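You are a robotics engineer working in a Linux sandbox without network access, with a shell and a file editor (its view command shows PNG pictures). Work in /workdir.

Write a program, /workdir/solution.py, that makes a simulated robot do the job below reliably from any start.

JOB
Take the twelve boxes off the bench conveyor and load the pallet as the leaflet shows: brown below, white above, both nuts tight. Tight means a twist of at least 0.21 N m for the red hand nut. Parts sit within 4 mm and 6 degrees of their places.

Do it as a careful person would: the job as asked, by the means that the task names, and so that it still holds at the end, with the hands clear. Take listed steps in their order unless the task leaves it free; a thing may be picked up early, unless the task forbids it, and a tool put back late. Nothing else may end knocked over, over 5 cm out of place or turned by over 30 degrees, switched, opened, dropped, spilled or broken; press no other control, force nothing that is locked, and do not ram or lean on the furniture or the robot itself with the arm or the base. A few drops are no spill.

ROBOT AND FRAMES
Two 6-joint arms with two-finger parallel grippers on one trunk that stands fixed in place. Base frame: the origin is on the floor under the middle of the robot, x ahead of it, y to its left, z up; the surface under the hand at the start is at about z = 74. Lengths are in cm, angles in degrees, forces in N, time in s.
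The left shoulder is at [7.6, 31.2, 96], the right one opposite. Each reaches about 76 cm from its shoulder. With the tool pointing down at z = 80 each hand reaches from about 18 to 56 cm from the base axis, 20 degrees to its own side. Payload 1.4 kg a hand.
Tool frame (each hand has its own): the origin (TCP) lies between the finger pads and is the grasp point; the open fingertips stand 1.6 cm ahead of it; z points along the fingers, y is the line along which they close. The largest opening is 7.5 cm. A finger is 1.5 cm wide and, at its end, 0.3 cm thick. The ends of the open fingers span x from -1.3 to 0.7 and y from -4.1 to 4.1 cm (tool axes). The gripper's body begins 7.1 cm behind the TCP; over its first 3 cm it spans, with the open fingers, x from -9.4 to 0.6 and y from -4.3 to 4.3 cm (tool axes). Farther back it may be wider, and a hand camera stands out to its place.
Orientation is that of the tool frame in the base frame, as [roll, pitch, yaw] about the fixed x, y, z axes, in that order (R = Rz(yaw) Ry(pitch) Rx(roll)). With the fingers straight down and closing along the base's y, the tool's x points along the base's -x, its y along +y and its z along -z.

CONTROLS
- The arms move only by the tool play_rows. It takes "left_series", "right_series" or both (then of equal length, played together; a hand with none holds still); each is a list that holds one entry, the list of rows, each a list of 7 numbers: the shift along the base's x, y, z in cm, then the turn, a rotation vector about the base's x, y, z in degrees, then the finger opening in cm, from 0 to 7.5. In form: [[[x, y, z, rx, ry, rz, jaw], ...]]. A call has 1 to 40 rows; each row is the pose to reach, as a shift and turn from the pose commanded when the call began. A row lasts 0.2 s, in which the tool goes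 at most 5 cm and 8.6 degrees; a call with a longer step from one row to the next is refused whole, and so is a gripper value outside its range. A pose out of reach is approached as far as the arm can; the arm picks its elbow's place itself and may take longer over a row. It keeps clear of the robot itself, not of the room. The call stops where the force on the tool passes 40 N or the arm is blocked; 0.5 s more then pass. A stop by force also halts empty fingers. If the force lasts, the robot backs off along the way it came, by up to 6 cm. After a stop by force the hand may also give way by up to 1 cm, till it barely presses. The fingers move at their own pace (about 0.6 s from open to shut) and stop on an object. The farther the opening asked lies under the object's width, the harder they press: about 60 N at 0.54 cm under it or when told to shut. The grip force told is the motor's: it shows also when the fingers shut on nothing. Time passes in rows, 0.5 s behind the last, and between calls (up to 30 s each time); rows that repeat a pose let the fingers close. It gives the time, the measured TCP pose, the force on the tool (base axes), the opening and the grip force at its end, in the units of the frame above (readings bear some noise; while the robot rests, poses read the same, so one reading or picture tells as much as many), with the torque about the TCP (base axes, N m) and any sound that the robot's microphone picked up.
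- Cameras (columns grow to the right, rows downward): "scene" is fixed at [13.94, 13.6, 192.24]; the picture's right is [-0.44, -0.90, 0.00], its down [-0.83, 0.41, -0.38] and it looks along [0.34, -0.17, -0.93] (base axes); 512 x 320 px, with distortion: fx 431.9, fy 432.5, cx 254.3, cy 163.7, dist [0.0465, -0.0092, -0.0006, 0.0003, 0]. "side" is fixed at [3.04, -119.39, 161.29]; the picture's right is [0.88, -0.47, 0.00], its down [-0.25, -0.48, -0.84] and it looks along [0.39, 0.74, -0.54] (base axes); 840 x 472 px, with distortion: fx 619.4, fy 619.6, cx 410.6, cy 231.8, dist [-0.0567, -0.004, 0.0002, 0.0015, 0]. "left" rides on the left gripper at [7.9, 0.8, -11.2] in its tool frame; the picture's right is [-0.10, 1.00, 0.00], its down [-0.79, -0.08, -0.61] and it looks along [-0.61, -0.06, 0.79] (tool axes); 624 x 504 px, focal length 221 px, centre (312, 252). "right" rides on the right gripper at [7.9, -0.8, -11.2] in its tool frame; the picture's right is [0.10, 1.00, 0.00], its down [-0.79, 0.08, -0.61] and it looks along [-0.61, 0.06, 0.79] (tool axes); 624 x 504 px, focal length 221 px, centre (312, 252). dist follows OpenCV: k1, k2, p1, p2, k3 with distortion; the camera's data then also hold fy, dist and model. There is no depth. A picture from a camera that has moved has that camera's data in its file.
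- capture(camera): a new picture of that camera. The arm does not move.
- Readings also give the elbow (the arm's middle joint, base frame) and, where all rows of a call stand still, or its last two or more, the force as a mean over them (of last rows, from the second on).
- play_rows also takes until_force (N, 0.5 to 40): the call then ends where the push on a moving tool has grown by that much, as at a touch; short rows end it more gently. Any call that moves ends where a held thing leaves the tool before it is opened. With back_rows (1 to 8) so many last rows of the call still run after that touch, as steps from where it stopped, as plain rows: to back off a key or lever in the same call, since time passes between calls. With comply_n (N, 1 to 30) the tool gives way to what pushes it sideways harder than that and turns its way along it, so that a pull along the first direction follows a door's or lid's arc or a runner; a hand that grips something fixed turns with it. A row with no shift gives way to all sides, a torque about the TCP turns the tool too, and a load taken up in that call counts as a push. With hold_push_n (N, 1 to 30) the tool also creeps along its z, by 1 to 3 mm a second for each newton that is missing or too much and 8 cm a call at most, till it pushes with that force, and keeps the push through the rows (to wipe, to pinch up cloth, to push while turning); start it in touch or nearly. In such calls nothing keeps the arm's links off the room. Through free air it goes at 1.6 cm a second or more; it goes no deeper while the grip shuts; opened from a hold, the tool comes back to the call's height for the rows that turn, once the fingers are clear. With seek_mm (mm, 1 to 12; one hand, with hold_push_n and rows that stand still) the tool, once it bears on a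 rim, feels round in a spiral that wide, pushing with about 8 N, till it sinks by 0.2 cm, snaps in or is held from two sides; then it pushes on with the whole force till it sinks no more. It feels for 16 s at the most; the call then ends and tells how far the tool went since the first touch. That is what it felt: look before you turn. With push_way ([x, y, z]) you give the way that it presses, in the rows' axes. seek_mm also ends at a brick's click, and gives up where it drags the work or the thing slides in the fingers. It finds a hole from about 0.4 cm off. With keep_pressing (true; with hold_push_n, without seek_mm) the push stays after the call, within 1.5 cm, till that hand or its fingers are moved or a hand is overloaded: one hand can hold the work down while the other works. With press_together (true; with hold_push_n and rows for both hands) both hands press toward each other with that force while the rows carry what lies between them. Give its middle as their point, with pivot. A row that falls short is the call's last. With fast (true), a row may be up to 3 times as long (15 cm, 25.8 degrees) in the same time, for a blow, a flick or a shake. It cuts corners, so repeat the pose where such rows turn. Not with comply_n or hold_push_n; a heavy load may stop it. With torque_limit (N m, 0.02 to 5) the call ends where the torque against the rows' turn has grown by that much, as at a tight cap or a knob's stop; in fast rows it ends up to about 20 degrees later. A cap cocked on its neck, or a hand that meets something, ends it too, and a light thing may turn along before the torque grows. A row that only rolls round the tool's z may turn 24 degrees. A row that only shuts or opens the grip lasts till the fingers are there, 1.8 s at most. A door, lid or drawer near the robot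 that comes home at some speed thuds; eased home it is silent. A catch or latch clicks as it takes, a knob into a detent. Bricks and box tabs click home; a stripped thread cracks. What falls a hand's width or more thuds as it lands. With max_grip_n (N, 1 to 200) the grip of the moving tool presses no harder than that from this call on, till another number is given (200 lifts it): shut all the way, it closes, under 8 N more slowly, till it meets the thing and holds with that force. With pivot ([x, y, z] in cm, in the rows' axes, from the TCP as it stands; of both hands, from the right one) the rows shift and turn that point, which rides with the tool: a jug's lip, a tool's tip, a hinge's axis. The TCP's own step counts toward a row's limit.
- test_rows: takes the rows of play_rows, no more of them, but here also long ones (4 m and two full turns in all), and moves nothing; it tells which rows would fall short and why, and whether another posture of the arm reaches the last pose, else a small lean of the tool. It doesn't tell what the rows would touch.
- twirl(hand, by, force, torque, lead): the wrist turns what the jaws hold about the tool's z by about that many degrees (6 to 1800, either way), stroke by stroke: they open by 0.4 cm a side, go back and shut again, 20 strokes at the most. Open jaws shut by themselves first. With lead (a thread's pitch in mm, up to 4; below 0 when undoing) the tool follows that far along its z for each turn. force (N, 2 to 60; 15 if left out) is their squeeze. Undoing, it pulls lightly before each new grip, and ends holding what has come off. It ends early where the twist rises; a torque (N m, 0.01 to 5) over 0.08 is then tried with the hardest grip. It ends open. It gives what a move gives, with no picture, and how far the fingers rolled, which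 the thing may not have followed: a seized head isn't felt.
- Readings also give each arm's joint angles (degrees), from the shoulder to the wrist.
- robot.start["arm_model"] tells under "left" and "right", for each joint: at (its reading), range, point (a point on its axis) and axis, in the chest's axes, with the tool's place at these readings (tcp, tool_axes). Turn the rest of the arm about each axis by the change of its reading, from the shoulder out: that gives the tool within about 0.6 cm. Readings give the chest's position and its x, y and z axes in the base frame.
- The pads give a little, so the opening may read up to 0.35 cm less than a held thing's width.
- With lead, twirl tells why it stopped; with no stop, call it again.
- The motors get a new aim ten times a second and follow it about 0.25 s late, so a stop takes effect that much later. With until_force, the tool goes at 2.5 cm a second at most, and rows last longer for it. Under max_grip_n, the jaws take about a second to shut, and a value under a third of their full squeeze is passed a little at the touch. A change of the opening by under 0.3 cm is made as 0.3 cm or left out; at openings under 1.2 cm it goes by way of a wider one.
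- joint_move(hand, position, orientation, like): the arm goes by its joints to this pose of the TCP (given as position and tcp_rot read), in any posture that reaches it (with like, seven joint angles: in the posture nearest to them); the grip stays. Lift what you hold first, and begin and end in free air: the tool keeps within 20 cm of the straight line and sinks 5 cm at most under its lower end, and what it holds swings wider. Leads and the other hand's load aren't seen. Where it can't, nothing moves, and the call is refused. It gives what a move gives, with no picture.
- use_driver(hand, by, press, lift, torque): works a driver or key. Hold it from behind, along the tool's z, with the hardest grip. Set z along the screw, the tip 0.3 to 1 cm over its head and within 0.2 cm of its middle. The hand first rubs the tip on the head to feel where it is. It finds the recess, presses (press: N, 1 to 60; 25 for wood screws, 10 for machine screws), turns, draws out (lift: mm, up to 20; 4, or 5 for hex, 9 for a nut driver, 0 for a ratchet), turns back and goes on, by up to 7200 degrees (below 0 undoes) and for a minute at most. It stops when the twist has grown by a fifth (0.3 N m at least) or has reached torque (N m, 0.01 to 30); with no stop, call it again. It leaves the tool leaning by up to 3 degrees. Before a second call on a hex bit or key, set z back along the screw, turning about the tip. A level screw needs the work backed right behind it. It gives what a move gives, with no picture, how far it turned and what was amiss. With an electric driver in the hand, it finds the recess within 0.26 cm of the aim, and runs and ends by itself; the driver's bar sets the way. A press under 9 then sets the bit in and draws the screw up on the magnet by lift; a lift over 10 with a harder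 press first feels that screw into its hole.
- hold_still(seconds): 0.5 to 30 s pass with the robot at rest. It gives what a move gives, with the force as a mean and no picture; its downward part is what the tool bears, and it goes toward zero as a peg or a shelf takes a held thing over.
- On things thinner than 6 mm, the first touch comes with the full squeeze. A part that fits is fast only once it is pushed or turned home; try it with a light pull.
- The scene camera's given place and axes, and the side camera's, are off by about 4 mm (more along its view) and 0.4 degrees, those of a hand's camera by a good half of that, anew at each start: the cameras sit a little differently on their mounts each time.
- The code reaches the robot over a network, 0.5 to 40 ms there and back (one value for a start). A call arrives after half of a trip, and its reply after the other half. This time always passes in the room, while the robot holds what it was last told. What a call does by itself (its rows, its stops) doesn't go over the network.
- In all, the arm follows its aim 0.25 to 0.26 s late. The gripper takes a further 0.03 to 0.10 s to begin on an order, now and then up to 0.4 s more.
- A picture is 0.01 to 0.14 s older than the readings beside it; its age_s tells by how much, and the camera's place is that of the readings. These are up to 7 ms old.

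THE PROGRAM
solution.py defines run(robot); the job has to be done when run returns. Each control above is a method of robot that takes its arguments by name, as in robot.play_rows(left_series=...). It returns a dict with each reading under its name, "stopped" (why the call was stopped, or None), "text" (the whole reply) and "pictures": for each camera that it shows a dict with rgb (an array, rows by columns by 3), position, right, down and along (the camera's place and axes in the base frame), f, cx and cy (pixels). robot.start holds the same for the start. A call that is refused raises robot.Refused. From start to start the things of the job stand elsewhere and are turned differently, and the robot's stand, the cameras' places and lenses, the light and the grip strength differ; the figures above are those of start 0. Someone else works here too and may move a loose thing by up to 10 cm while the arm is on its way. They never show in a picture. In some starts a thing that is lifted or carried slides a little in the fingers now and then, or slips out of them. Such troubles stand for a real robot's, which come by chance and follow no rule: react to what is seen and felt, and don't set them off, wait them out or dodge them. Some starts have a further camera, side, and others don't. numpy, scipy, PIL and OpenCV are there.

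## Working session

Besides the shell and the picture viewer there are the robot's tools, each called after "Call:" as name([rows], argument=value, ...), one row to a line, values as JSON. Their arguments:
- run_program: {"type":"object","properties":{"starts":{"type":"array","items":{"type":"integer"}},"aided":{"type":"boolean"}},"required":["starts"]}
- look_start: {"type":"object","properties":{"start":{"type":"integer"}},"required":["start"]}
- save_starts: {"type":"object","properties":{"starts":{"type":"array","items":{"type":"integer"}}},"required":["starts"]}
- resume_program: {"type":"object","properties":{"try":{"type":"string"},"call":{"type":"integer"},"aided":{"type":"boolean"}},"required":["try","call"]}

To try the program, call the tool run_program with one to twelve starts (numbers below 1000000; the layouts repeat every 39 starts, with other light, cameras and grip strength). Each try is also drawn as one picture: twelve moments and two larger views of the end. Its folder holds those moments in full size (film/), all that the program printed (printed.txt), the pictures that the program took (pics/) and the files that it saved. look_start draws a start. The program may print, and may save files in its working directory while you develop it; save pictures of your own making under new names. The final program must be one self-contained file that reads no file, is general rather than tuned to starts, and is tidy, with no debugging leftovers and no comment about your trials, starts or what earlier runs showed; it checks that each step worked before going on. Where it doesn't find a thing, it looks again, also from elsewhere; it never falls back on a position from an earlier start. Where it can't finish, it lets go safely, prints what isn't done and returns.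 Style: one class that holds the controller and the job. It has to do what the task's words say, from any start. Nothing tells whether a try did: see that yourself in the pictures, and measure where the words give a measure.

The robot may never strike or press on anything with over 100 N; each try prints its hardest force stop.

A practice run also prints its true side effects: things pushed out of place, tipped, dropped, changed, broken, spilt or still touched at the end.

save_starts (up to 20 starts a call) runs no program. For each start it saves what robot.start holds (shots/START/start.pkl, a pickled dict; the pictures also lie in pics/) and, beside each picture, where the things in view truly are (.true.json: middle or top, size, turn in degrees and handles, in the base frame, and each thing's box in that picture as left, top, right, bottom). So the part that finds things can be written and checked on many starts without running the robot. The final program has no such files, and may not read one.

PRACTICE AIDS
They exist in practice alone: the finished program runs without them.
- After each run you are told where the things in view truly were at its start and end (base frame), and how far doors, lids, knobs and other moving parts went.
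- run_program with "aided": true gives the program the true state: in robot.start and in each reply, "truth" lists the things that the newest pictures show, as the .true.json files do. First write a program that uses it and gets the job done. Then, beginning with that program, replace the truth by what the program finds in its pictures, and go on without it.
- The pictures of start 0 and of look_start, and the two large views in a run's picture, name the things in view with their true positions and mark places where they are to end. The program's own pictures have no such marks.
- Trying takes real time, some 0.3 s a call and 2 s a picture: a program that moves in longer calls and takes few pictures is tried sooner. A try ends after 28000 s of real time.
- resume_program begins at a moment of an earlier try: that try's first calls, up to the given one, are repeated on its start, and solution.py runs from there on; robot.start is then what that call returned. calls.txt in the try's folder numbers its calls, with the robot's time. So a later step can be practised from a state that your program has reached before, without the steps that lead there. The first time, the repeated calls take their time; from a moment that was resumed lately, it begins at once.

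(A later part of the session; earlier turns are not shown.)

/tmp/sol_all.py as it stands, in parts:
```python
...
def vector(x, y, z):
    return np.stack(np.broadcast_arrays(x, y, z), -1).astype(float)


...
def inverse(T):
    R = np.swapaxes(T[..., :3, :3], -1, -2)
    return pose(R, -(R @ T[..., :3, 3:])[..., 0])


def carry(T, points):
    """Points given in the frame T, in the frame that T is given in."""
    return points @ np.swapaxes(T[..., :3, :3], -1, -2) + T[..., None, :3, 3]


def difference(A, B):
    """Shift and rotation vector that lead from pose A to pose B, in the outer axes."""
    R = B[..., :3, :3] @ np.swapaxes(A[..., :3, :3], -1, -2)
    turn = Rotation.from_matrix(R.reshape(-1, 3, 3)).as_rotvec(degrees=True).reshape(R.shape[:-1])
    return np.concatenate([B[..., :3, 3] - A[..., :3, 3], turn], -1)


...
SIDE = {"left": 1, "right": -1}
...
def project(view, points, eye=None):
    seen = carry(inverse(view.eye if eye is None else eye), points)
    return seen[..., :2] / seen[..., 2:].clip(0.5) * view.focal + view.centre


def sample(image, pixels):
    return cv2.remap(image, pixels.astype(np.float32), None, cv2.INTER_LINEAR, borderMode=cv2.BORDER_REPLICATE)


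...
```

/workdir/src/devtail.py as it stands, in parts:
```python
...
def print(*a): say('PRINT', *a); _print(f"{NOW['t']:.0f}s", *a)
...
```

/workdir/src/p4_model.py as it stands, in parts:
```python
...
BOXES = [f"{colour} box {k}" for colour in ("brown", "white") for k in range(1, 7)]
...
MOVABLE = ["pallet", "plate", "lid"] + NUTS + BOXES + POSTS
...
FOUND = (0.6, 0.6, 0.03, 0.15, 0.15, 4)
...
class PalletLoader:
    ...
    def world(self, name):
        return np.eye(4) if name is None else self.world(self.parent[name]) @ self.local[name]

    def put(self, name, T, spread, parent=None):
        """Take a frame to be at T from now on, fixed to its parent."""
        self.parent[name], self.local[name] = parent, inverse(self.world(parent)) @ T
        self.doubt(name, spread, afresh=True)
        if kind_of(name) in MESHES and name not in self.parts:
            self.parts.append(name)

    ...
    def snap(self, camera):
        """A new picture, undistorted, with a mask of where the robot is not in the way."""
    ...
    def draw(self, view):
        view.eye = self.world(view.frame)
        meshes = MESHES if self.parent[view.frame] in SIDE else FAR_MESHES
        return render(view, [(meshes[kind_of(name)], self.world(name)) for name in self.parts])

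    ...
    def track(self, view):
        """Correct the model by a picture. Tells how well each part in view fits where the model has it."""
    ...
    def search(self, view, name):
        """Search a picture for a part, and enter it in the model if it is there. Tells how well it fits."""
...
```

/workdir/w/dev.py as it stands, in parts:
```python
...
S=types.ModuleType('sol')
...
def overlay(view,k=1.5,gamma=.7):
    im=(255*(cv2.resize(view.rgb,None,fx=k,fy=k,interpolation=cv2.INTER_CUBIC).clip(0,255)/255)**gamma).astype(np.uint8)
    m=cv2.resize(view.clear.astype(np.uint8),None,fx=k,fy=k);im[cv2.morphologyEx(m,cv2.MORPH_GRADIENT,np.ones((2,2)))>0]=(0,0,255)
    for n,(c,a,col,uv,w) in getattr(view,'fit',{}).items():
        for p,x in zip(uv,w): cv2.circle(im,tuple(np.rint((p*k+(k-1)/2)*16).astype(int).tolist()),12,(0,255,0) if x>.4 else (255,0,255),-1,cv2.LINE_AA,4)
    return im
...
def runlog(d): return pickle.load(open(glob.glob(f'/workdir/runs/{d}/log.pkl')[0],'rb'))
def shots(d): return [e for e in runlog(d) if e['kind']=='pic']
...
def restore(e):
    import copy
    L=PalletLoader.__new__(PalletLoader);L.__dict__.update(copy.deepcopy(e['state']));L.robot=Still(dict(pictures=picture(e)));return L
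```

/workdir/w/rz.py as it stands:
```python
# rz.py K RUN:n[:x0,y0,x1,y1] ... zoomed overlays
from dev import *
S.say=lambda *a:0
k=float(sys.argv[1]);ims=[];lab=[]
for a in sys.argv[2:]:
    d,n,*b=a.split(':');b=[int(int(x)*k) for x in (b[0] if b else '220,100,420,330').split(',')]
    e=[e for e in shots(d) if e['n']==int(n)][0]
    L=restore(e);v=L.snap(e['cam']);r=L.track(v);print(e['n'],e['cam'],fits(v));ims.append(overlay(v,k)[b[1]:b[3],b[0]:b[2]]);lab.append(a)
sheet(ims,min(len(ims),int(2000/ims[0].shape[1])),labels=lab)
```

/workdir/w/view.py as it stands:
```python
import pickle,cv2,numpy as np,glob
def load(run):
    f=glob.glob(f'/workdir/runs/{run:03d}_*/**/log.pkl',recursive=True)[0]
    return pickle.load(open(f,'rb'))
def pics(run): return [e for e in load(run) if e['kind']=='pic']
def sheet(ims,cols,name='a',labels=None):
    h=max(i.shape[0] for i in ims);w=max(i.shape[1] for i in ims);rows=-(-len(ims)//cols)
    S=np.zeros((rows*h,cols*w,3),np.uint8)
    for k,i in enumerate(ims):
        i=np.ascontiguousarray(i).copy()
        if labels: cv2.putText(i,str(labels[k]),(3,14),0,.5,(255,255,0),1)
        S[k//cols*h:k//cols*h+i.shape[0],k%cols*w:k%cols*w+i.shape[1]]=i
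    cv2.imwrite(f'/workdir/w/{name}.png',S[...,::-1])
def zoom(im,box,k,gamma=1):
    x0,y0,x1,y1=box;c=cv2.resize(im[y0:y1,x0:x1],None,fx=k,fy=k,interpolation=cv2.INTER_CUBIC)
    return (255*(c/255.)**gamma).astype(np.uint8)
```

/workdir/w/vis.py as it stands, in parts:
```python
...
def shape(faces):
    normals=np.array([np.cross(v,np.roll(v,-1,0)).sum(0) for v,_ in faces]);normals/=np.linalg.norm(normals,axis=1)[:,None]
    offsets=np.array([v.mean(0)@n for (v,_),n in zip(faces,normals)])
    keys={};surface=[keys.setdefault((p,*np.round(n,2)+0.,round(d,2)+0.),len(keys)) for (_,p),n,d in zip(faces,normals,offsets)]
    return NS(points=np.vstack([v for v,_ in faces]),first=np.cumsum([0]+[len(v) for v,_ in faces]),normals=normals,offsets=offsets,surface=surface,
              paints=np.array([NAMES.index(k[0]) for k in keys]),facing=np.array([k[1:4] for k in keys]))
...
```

```bash
cd /workdir/w; for r in 39 42 65 59; do echo == $r; ./lg 015_start$r 2000 150 | grep -B2 'not where' | grep -v '^--\|PRINT' | head -10; done
```

```text
== 39
265 #138 look {'b3': [153, .29, .96]} bad ['b3']
265 #138 REFIT b3 0 [. . . . . .]
538 #301 look {'w6': [151, .31, .63]} bad ['w6', 'pallet']
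538 #301 REFIT w6 0 [. . . . . .]
565 #317 look {'w6': [153, .26, .66]} bad ['w6', 'w1']
565 #317 REFIT w6 0 [. . . . . .]
592 #333 look {'w6': [156, .26, .61]} bad ['w6', 'pallet']
592 #333 REFIT w6 0 [. . . . . .]
621 #348 look {'w6': [151, .31, .63]} bad ['w6', 'pallet']
621 #348 REFIT w6 0 [. . . . . .]
== 42
592 #333 look {'w6': [156, .24, .6]} bad ['w6', 'pallet', 'b3']
592 #333 REFIT w6 0 [. . . . . .]
621 #348 look {'w6': [163, .23, .59]} bad ['w6', 'pallet', 'b4']
621 #348 REFIT w6 0 [. . . . . .]
652 #364 look {'w6': [164, .27, .61]} bad ['w6', 'pallet', 'b4']
652 #364 REFIT w6 0 [. . . . . .]
682 #380 look {'w6': [163, .24, .62]} bad ['w6', 'pallet']
682 #380 REFIT w6 0 [. . . . . .]
712 #396 look {'w6': [162, .24, .61]} bad ['w6', 'pallet']
712 #396 REFIT w6 0 [. . . . . .]
== 65
262 #151 look {'b3': [158, .35, .9]} bad ['b3', 'w6']
262 #151 REFIT b3 0 [. . . . . .]
352 #198 look {'b5': [147, .11, .97]} bad ['b5']
352 #198 REFIT b5 0 [. . . . . .]
419 #235 look {'plate': [2728, .64, .94], 'pallet': [176, .29, .29]} bad ['pallet']
419 #235 REFIT pallet 0 [. . . . . .]
642 #342 look {'w1': [158, .46, .94], 'plate': [579, .12, .26]} bad ['plate']
642 #342 REFIT w1 .46 [-. .01 .01 .04 .02 -.03]
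== 59
312 #170 look {'w2': [155, .33, .67]} bad ['w2', 'b5', 'post 1']
312 #170 REFIT w2 0 [. . . . . .]
379 #202 REFIT w5 .48 [-. .64 .33 10.47 .1 -.09]
379 #202 REFIT plate 0 [. . . . . .]
418 #218 look {'w5': [161, .07, .85]} bad ['w5', 'pallet', 'b6', 'b2', 'b3']
418 #218 REFIT w5 0 [. . . . . .]
454 #233 look {'w5': [85, .23, .94]} bad ['w3', 'pallet', 'b6', 'b2', 'w5', 'b3', 'b4']
454 #233 REFIT w5 0 [. . . . . .]
496 #252 look {'w5': [67, .23, .94]} bad ['pallet', 'b6', 'w3', 'b2', 'w5', 'nut 1', 'b3', 'b4']
496 #252 REFIT w5 0 [. . . . . .]
```

```bash
cd /workdir/w; B=190,70,440,330; python rz.py 2 015_start39:138:$B 015_start39:301:$B 015_start65:151:$B 015_start65:198:$B 015_start65:235:$B 015_start65:342:$B 015_start59:170:$B 015_start59:202:$B >/dev/null
```

```text
(no output)
```

View /workdir/w/a.png

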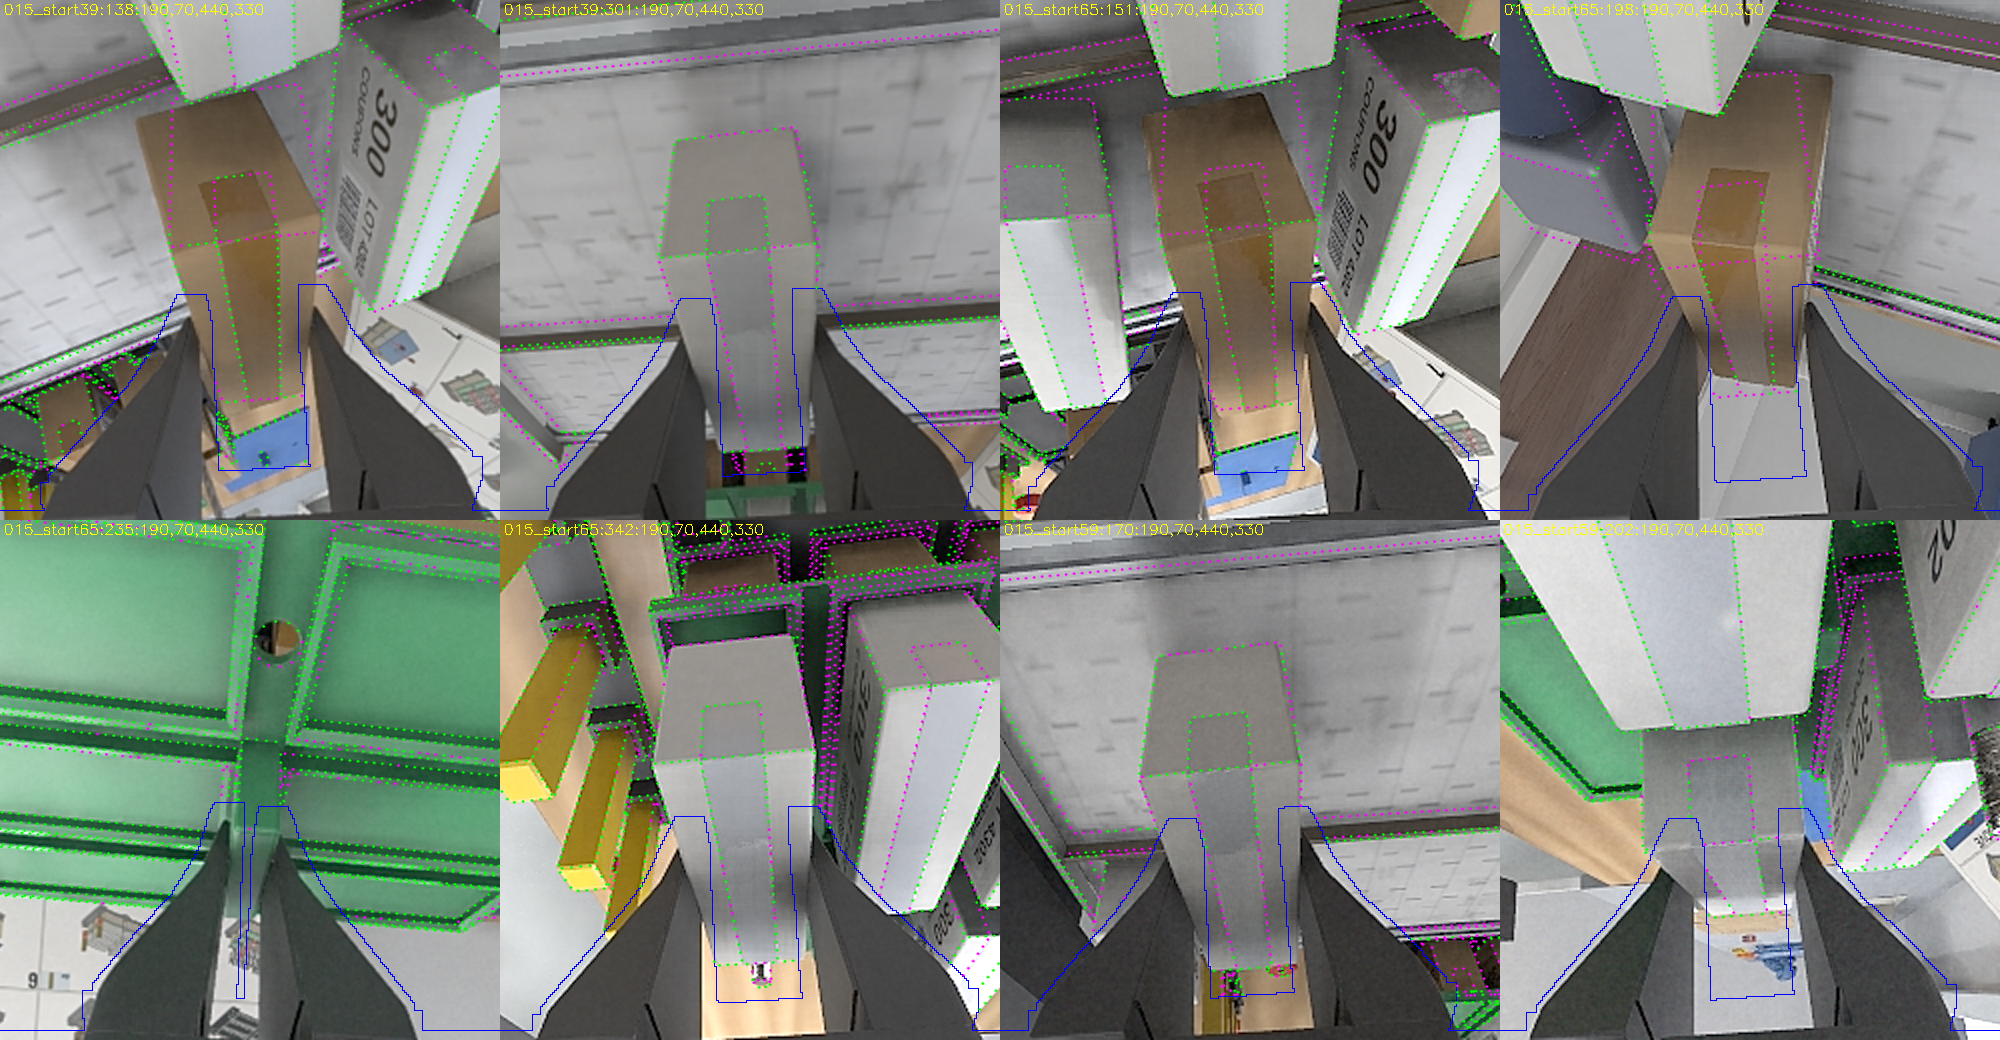

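```bash
cd /workdir/w; for r in 42 72; do echo == $r; ./lg 015_start$r 2000 170 | grep -B3 -A4 'PRINT.*\(slipped\|left the tool\)' | grep -v '^--\|PRINT' | head -24; done; echo; grep -h REFIT ../runs/015*/log.txt | python -c "
import sys,re
for l in sys.stdin:
    v=[float(x) for x in re.search(r'\[(.*)\]',l).group(1).split()]
    if max(map(abs,v[:3]))>.8: print(l.strip())"; python - <<'E'
from dev import *
for d in ['015_start42','015_start72']:
    print([(e['n'],e['cam']) for e in shots(d) if e['cam']=='scene'])
E
```

```text
== 42
292 #170 look {'w1': [202, .52, .96]} bad []
294 #171 at grip [-. -.25 .09 -.31 -.35 -.32]
295 #172 closed 4.22
308 #181 search scene camera w1 .5695624 [-.01 -. 1. 61.85 29.5 79.23]
313 #183 look {'w1': [135, .68, .98]} bad []
313 #183 MOVE left w1 [61.93 29.63] -> None [44.84 16.35] cost 7.37 grip [. . 4.5] [. . -1.] pitch 14.0 open 6.7
322 #185 look {'w1': [210, .56, .97]} bad []
500 #283 at grip [-.03 .15 .04 -.03 -.08 -.2]
501 #284 closed 3.58
504 #285 ROBOT ['stopped in row 5 (left hand): the held thing left the tool; the commanded pose is now the measured one']
515 #293 search scene camera w5 .62454325 [-. . 1. 43.67 28.92 79.05]
520 #295 look {'w5': [138, .64, .97]} bad ['b4']
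520 #295 MOVE left w5 [43.58 28.89] -> plate [-6.17 .] cost 4.95 grip [-1.53 . 4.43] [.41 . -.91] pitch .0 open 5.8
525 #297 look {'w5': [155, .63, .9]} bad ['plate', 'pallet']
== 72
160 #99 lifted 3.57 in hand [.35 -. .47 .19 1.81 .13] trim [.03 -.34 -.09 -.51 -.04 .08]
160 #99 place 2.34 [. . . . . 180.] 4.87
164 #100 ROBOT ['stopped in row 7 (right hand): the held thing left the tool; the commanded pose is now the measured one']
176 #108 search scene camera b4 .6567547 [-1. .01 -.01 30.44 26.16 75.97]
181 #110 look {'b4': [142, .06, .98]} bad ['b4']
181 #110 REFIT b4 .51 [-.19 -.56 -.08 -.07 -3.02 .45]
181 #110 MOVE right b3 [59.02 1.99] -> pallet [-6.17 .] cost 12.34 grip [.33 . 4.43] [-.41 . -.91] pitch 14.0 open 5.8

128 #70   REFIT white box 6 0.36 [ 22.13  29.42  -5.16   0.6    0.06 -12.53]
183 #100   REFIT white box 5 0.53 [ 9.79  1.92 -0.05 -0.64  1.24  2.17]
242 #126   REFIT white box 3 0.48 [-0.05 -0.82  0.55 -8.51  0.95  0.33]
386 #211   REFIT brown box 5 0.67 [ 0.44  0.46 -0.92 -0.06  9.64 -2.34]
597 #323   REFIT white box 5 0.4 [ 0.11  0.49 -0.92 10.9  -0.5   1.25]
[(5, 'scene'), (6, 'scene'), (38, 'scene'), (60, 'scene'), (180, 'scene'), (181, 'scene'), (292, 'scene'), (293, 'scene'), (342, 'scene'), (358, 'scene'), (373, 'scene'), (390, 'scene'), (405, 'scene'), (421, 'scene'), (436, 'scene')]
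[(5, 'scene'), (6, 'scene'), (64, 'scene'), (107, 'scene'), (108, 'scene'), (204, 'scene'), (206, 'scene'), (208, 'scene'), (210, 'scene'), (212, 'scene'), (214, 'scene'), (216, 'scene')]
```

```bash
cd /workdir/w; cat > pk.py <<'E'
# picks: pitch, opening and grip force at close and after lift
from dev import *
import re
for d in sys.argv[1:]:
    log={e['n']:e for e in runlog(d) if e['kind']=='move'};out=[]
    for l in open(f'../runs/{d}/log.txt'):
        if ' MOVE ' in l: h=l.split()[3];p=float(re.search(r'pitch (\S+)',l).group(1));nm=l.split()[4][0]
        if ' closed ' in l and 'p' in globals() and p>1:
            n=int(l.split()[1][1:]);out.append(f"#{n}{nm} p{p:.0f} "+' '.join(f"{log[k]['reply'][h+'_opening']:.2f}/{log[k]['reply'][h+'_gripper_force']:.0f}" for k in (n,n+1,n+3) if k in log)+f" t{log[n]['t']-log[n-1]['t']:.1f}");p=0
    print(d,' | '.join(out))
E
python pk.py 015_start39 015_start42 015_start65 015_start72; grep -l "22.13" ../runs/015*/log.txt;  grep -l " 9.79 " ../runs/015*/log.txt; ./lg 015_start72 2000 170 | grep -A14 'MOVE.* b4' | tail -24
```

```text
015_start39 #88b p7 3.78/0 3.65/29 3.65/29 t1.3 | #122w p7 3.93/0 3.65/29 3.65/28 t1.1 | #136b p20 3.93/29 3.89/26 3.89/26 t1.8 | #171w p14 4.09/20 3.82/27 3.82/26 t1.4 | #184b p26 4.09/26 3.84/29 3.84/28 t1.7 | #199b p7 3.65/28 3.63/27 3.63/27 t1.3
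015_start42 #145w p7 3.66/28 3.63/26 3.63/25 t1.1 | #158b p14 3.90/24 3.71/26 3.70/26 t1.5 | #172w p14 4.22/2 0.00/0 0.00/0 t1.2 | #187w p14 3.64/23 3.62/28 3.62/27 t1.6 | #201b p26 3.78/27 3.69/27 3.69/27 t2.7 | #216b p7 3.59/11 3.58/28 3.58/28 t1.3
015_start65 #86b p7 3.59/28 3.57/28 3.57/29 t1.1 | #149b p14 3.93/27 3.76/28 3.76/28 t1.2 | #183w p14 3.70/18 3.65/27 3.65/26 t1.5 | #196b p26 5.00/0 3.76/29 3.76/29 t1.2 | #215b p14 3.93/26 3.61/29 3.61/29 t1.1
015_start72 #117b p14 3.69/29 3.65/27 3.65/26 t1.3 | #181b p14 3.65/29 3.63/29 3.63/28 t1.1
../runs/015_start39/log.txt
../runs/015_start39/log.txt
148 #92 MOVE right b4 [32.39 13.43] -> pallet [-6.17 .] cost 7.49 grip [-1.53 . 4.43] [.41 . -.91] pitch .0 open 5.8
154 #94 look {'b4': [148, .61, .98]} bad []
156 #95 at grip [.03 .15 .4 .46 .06 .3]
158 #97 closed 3.57
160 #99 look {'b4': [111, .51, .92]} bad []
160 #99 REFIT b4 .51 [-. .01 -.01 .02 .03 .01]
160 #99 lifted 3.57 in hand [.35 -. .47 .19 1.81 .13] trim [.03 -.34 -.09 -.51 -.04 .08]
160 #99 place 2.34 [. . . . . 180.] 4.87
164 #100 ROBOT ['stopped in row 7 (right hand): the held thing left the tool; the commanded pose is now the measured one']
164 #100 PRINT Trouble: the right arm was stopped: stopped in row 7 (right hand): the held thing left the tool; the commanded pose is now the measured one
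176 #108 search scene camera b4 .6567547 [-1. .01 -.01 30.44 26.16 75.97]
181 #110 look {'b4': [142, .06, .98]} bad ['b4']
181 #110 REFIT b4 .51 [-.19 -.56 -.08 -.07 -3.02 .45]
181 #110 MOVE right b3 [59.02 1.99] -> pallet [-6.17 .] cost 12.34 grip [.33 . 4.43] [-.41 . -.91] pitch 14.0 open 5.8
194 #114 look {'b3': [205, .58, .98]} bad []
```

```bash
cd /workdir/w; cat > rq.py <<'E'
# rq.py K RUN:n[:box]: picture n drawn with the model as it was at the next picture (after refits)
from dev import *
S.say=lambda *a:0
k=float(sys.argv[1]);ims=[];lab=[]
for a in sys.argv[2:]:
    d,n,*b=a.split(':');b=[int(int(x)*k) for x in (b[0] if b else '0,0,624,330').split(',')]
    sh=shots(d);i=[e['n'] for e in sh].index(int(n));e=sh[i];L=restore(e);M=restore(sh[i+1]);v=L.snap(e['cam'])
    for n in M.parts:
        if n in MOVABLE and M.parent[n] not in SIDE and (n not in L.parts or norm(difference(M.world(n),L.world(n))[:3])>1): L.put(n,M.world(n),FOUND)
    r=L.track(v);ims.append(overlay(v,k)[b[1]:b[3],b[0]:b[2]]);lab.append(a)
sheet(ims,min(len(ims),int(2000/max(i.shape[1] for i in ims))),labels=lab)
E
python rq.py 1.6 015_start72:108 015_start72:110 015_start39:70 015_start39:100
```

```text
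(no output)
```

View /workdir/w/a.png

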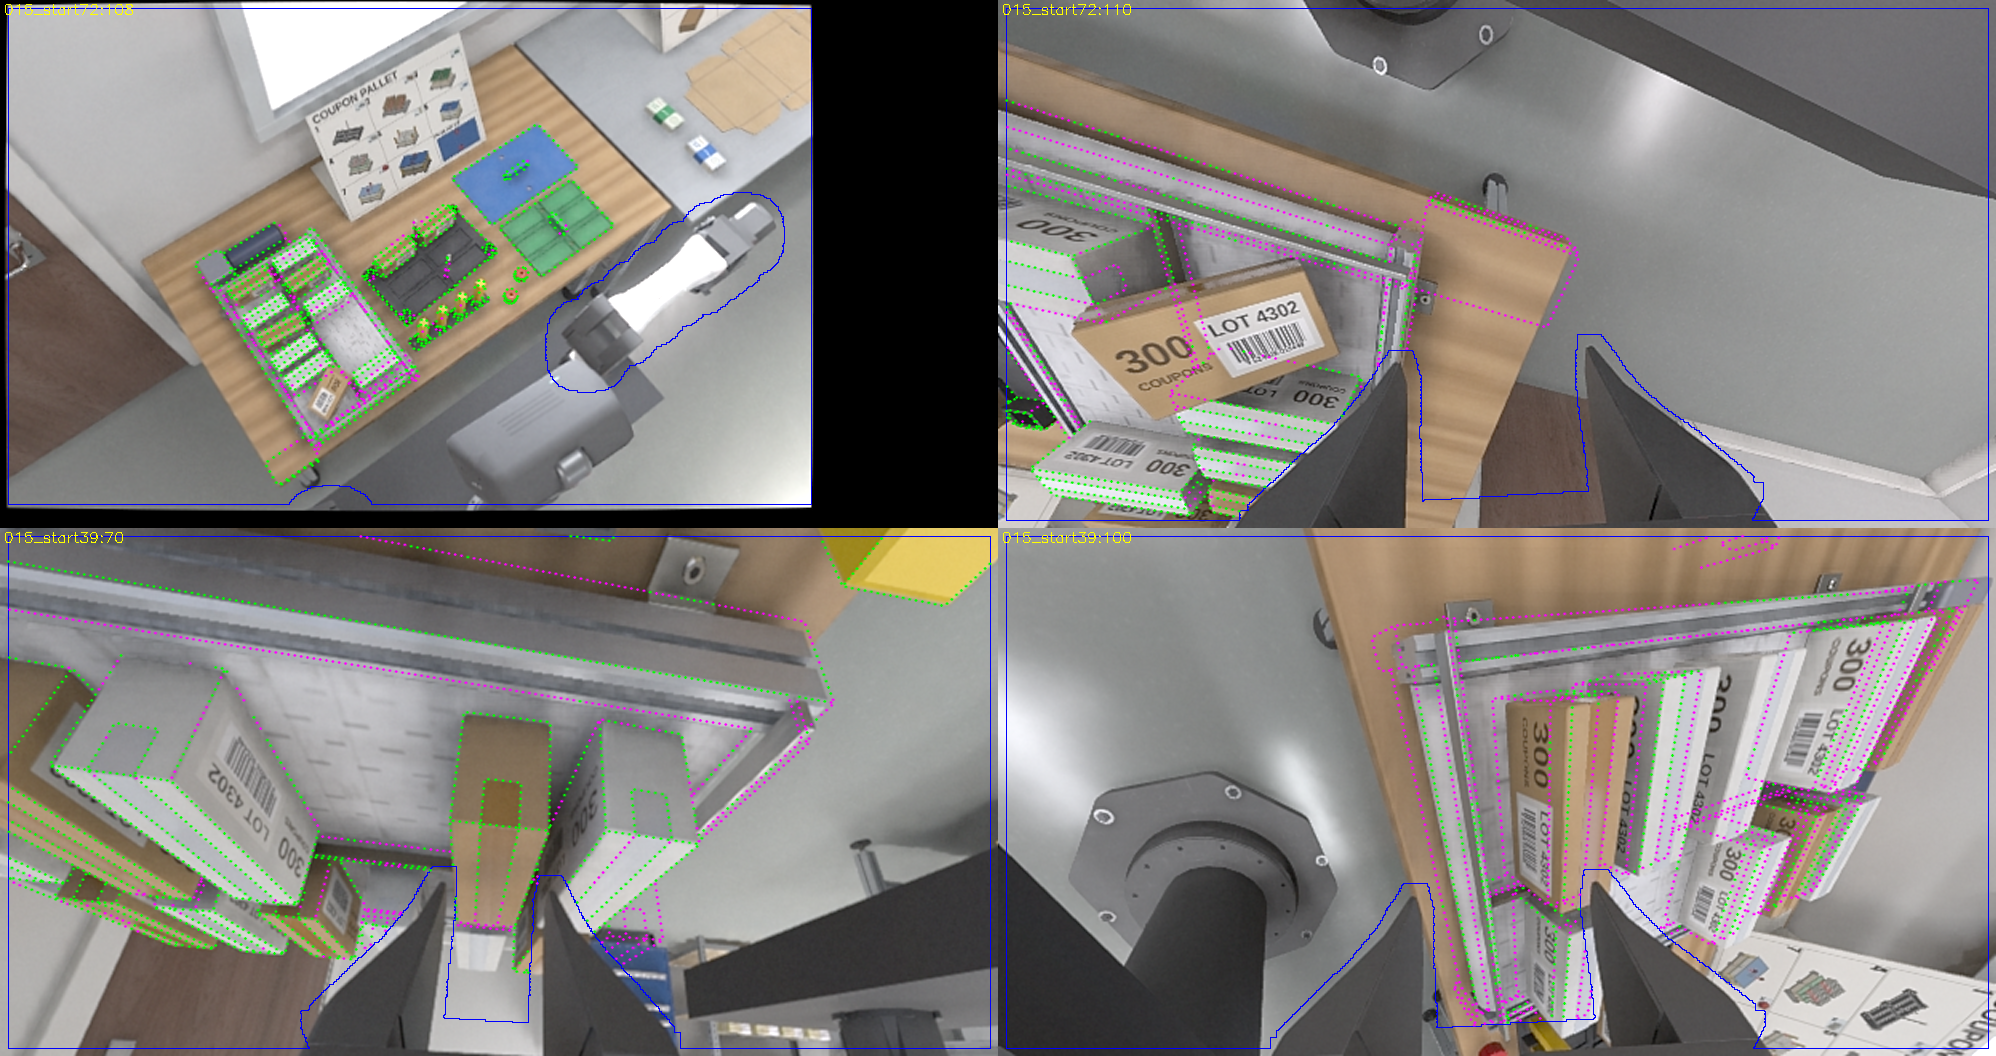

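```bash
cd /workdir/w; cat > t21.py <<'E'
# initial scene search vs truth
from dev import *
S.say=lambda *a:0
ims=[]
for d in sys.argv[1:]:
    sh=shots(d);e=sh[1];tr=e['truth'];out=[]
    for rep in range(2):
      L=restore(e);v=L.snap('scene')
      if rep: L.random=np.random.default_rng(5)
      for n in MOVABLE[:17]:
        f=L.search(v,n)
        if not f: out.append(n+' missing');continue
        if n in BOXES:
            err=min(norm(L.world(n)[:2,3]-t['centre'][:2]) for t in tr if t['name'].startswith(n[:5]))
            if err>1.6 or v.scores[0]<.6 or f<.48: out.append(f"{n} err{err:.1f} s{v.scores} f{f:.2f} {L.world(n)[:3,3]}")
      if not rep: ims.append(overlay(v,2))
    print(d,out)
sheet(ims[:2],2)
E
python t21.py 015_start39 015_start42 015_start65 015_start72 015_start59; ./lg 015_start39 2000 200 | grep 'search\|REALI\|w6\|w5' | head -12
```

```text
015_start39 ['white box 5 err9.9 s[0.86 0.83 0.82] f0.49 [33.98 26.22 79.21]', 'white box 6 err4.6 s[0.86 0.83 0.82] f0.54 [34.16 14.1  79.1 ]', 'white box 6 err9.4 s[0.82 0.82 0.78] f0.50 [34.33 28.52 79.08]']
015_start42 []
015_start65 []
015_start72 []
015_start59 []
9 #5 search scene camera rack .73325855 [-. -.01 1. 39.23 -5.44 74.05]
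94 #53 look {'b4': [132, .51, .59]} bad ['b2', 'w6', 'b1', 'w5', 'conveyor']
104 #57 look {'b4': [96, .57, .98]} bad ['b2', 'w6', 'w5']
128 #70 look {'b1': [145, .64, 1.0]} bad ['w6', 'w5']
128 #70 REFIT w6 .36 [22.13 29.42 -5.16 .6 .06 -12.53]
136 #74 look {'b1': [100, .72, .97]} bad ['w5']
159 #86 look {'b6': [169, .66, 1.0]} bad ['b2', 'w6', 'w5']
164 #90 look {'b6': [118, .59, .94]} bad ['b2', 'w5']
176 #98 MOVE left w5 [34.16 26.24] -> None [40.93 41.87] cost 28.43 grip [. . 5.3] [. . -1.] pitch 25.99 open 7.48
183 #100 look {'w5': [198, .06, .54]} bad ['w5', 'w6']
183 #100 REFIT w5 .53 [9.79 1.92 -.05 -.64 1.24 2.17]
198 #104 look {'b2': [78, .7, .99]} bad ['w6']
```

```bash
cd /workdir/w; python - <<'E'
from dev import *
ims=[]
for d in ['015_start39','015_start42','015_start65','015_start59']:
    e=shots(d)[1];L=restore(e);v=L.snap('scene');p=project(v,L.world('conveyor')[None,:3,3]+(-3,0,6))[0].astype(int)
    im=np.pad(v.rgb.clip(0,255).astype(np.uint8),((120,120),(120,120),(0,0)))[p[1]:p[1]+240,p[0]:p[0]+240];ims.append(cv2.resize(im,None,fx=2,fy=2,interpolation=cv2.INTER_CUBIC))
# label: rectify sides of brown boxes
k=0
for d,n in (('015_start39',70),('015_start72',110),('015_start39',100),('015_start65',151),('015_start39',53),('015_start42',183)):
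    e=[e for e in shots(d) if e['n']==n][0];L=restore(e);v=L.snap(e['cam']);r=L.track(v);dr=L.draw(v);best=(0,)
    for nm in BOXES:
        if r.get(nm,0)<.5: continue
        for sg in (1,-1):
            x,z=np.meshgrid(np.linspace(-5,5,320),np.linspace(5.4,0,173));P=carry(L.world(nm),vector(sg*x,-sg*1.8,z).reshape(-1,3));uv=project(v,P).reshape(173,320,2)
            near=sample(dr.near,2*uv+.5);vis=(np.abs(near*carry(inverse(v.eye),P)[:,2].reshape(173,320)-1)<.02)&(sample(v.clear.astype(np.float32),uv)>.5)
            a=vis.mean()**3*cv2.contourArea(uv[[0,0,-1,-1],[0,-1,-1,0]].astype(np.float32))*(3 if nm[0]=='b' else 1)
            if a>best[0]: best=(a,sample(v.rgb,uv).clip(0,255).astype(np.uint8))
    if best[0]: k+=1;globals().setdefault('lab',[]).append(best[1])
sheet([np.vstack([np.hstack(ims),np.pad(np.hstack(lab),((0,0),(0,1920-320*len(lab)),(0,0)))])],1)
E
```

```text
(no output)
```

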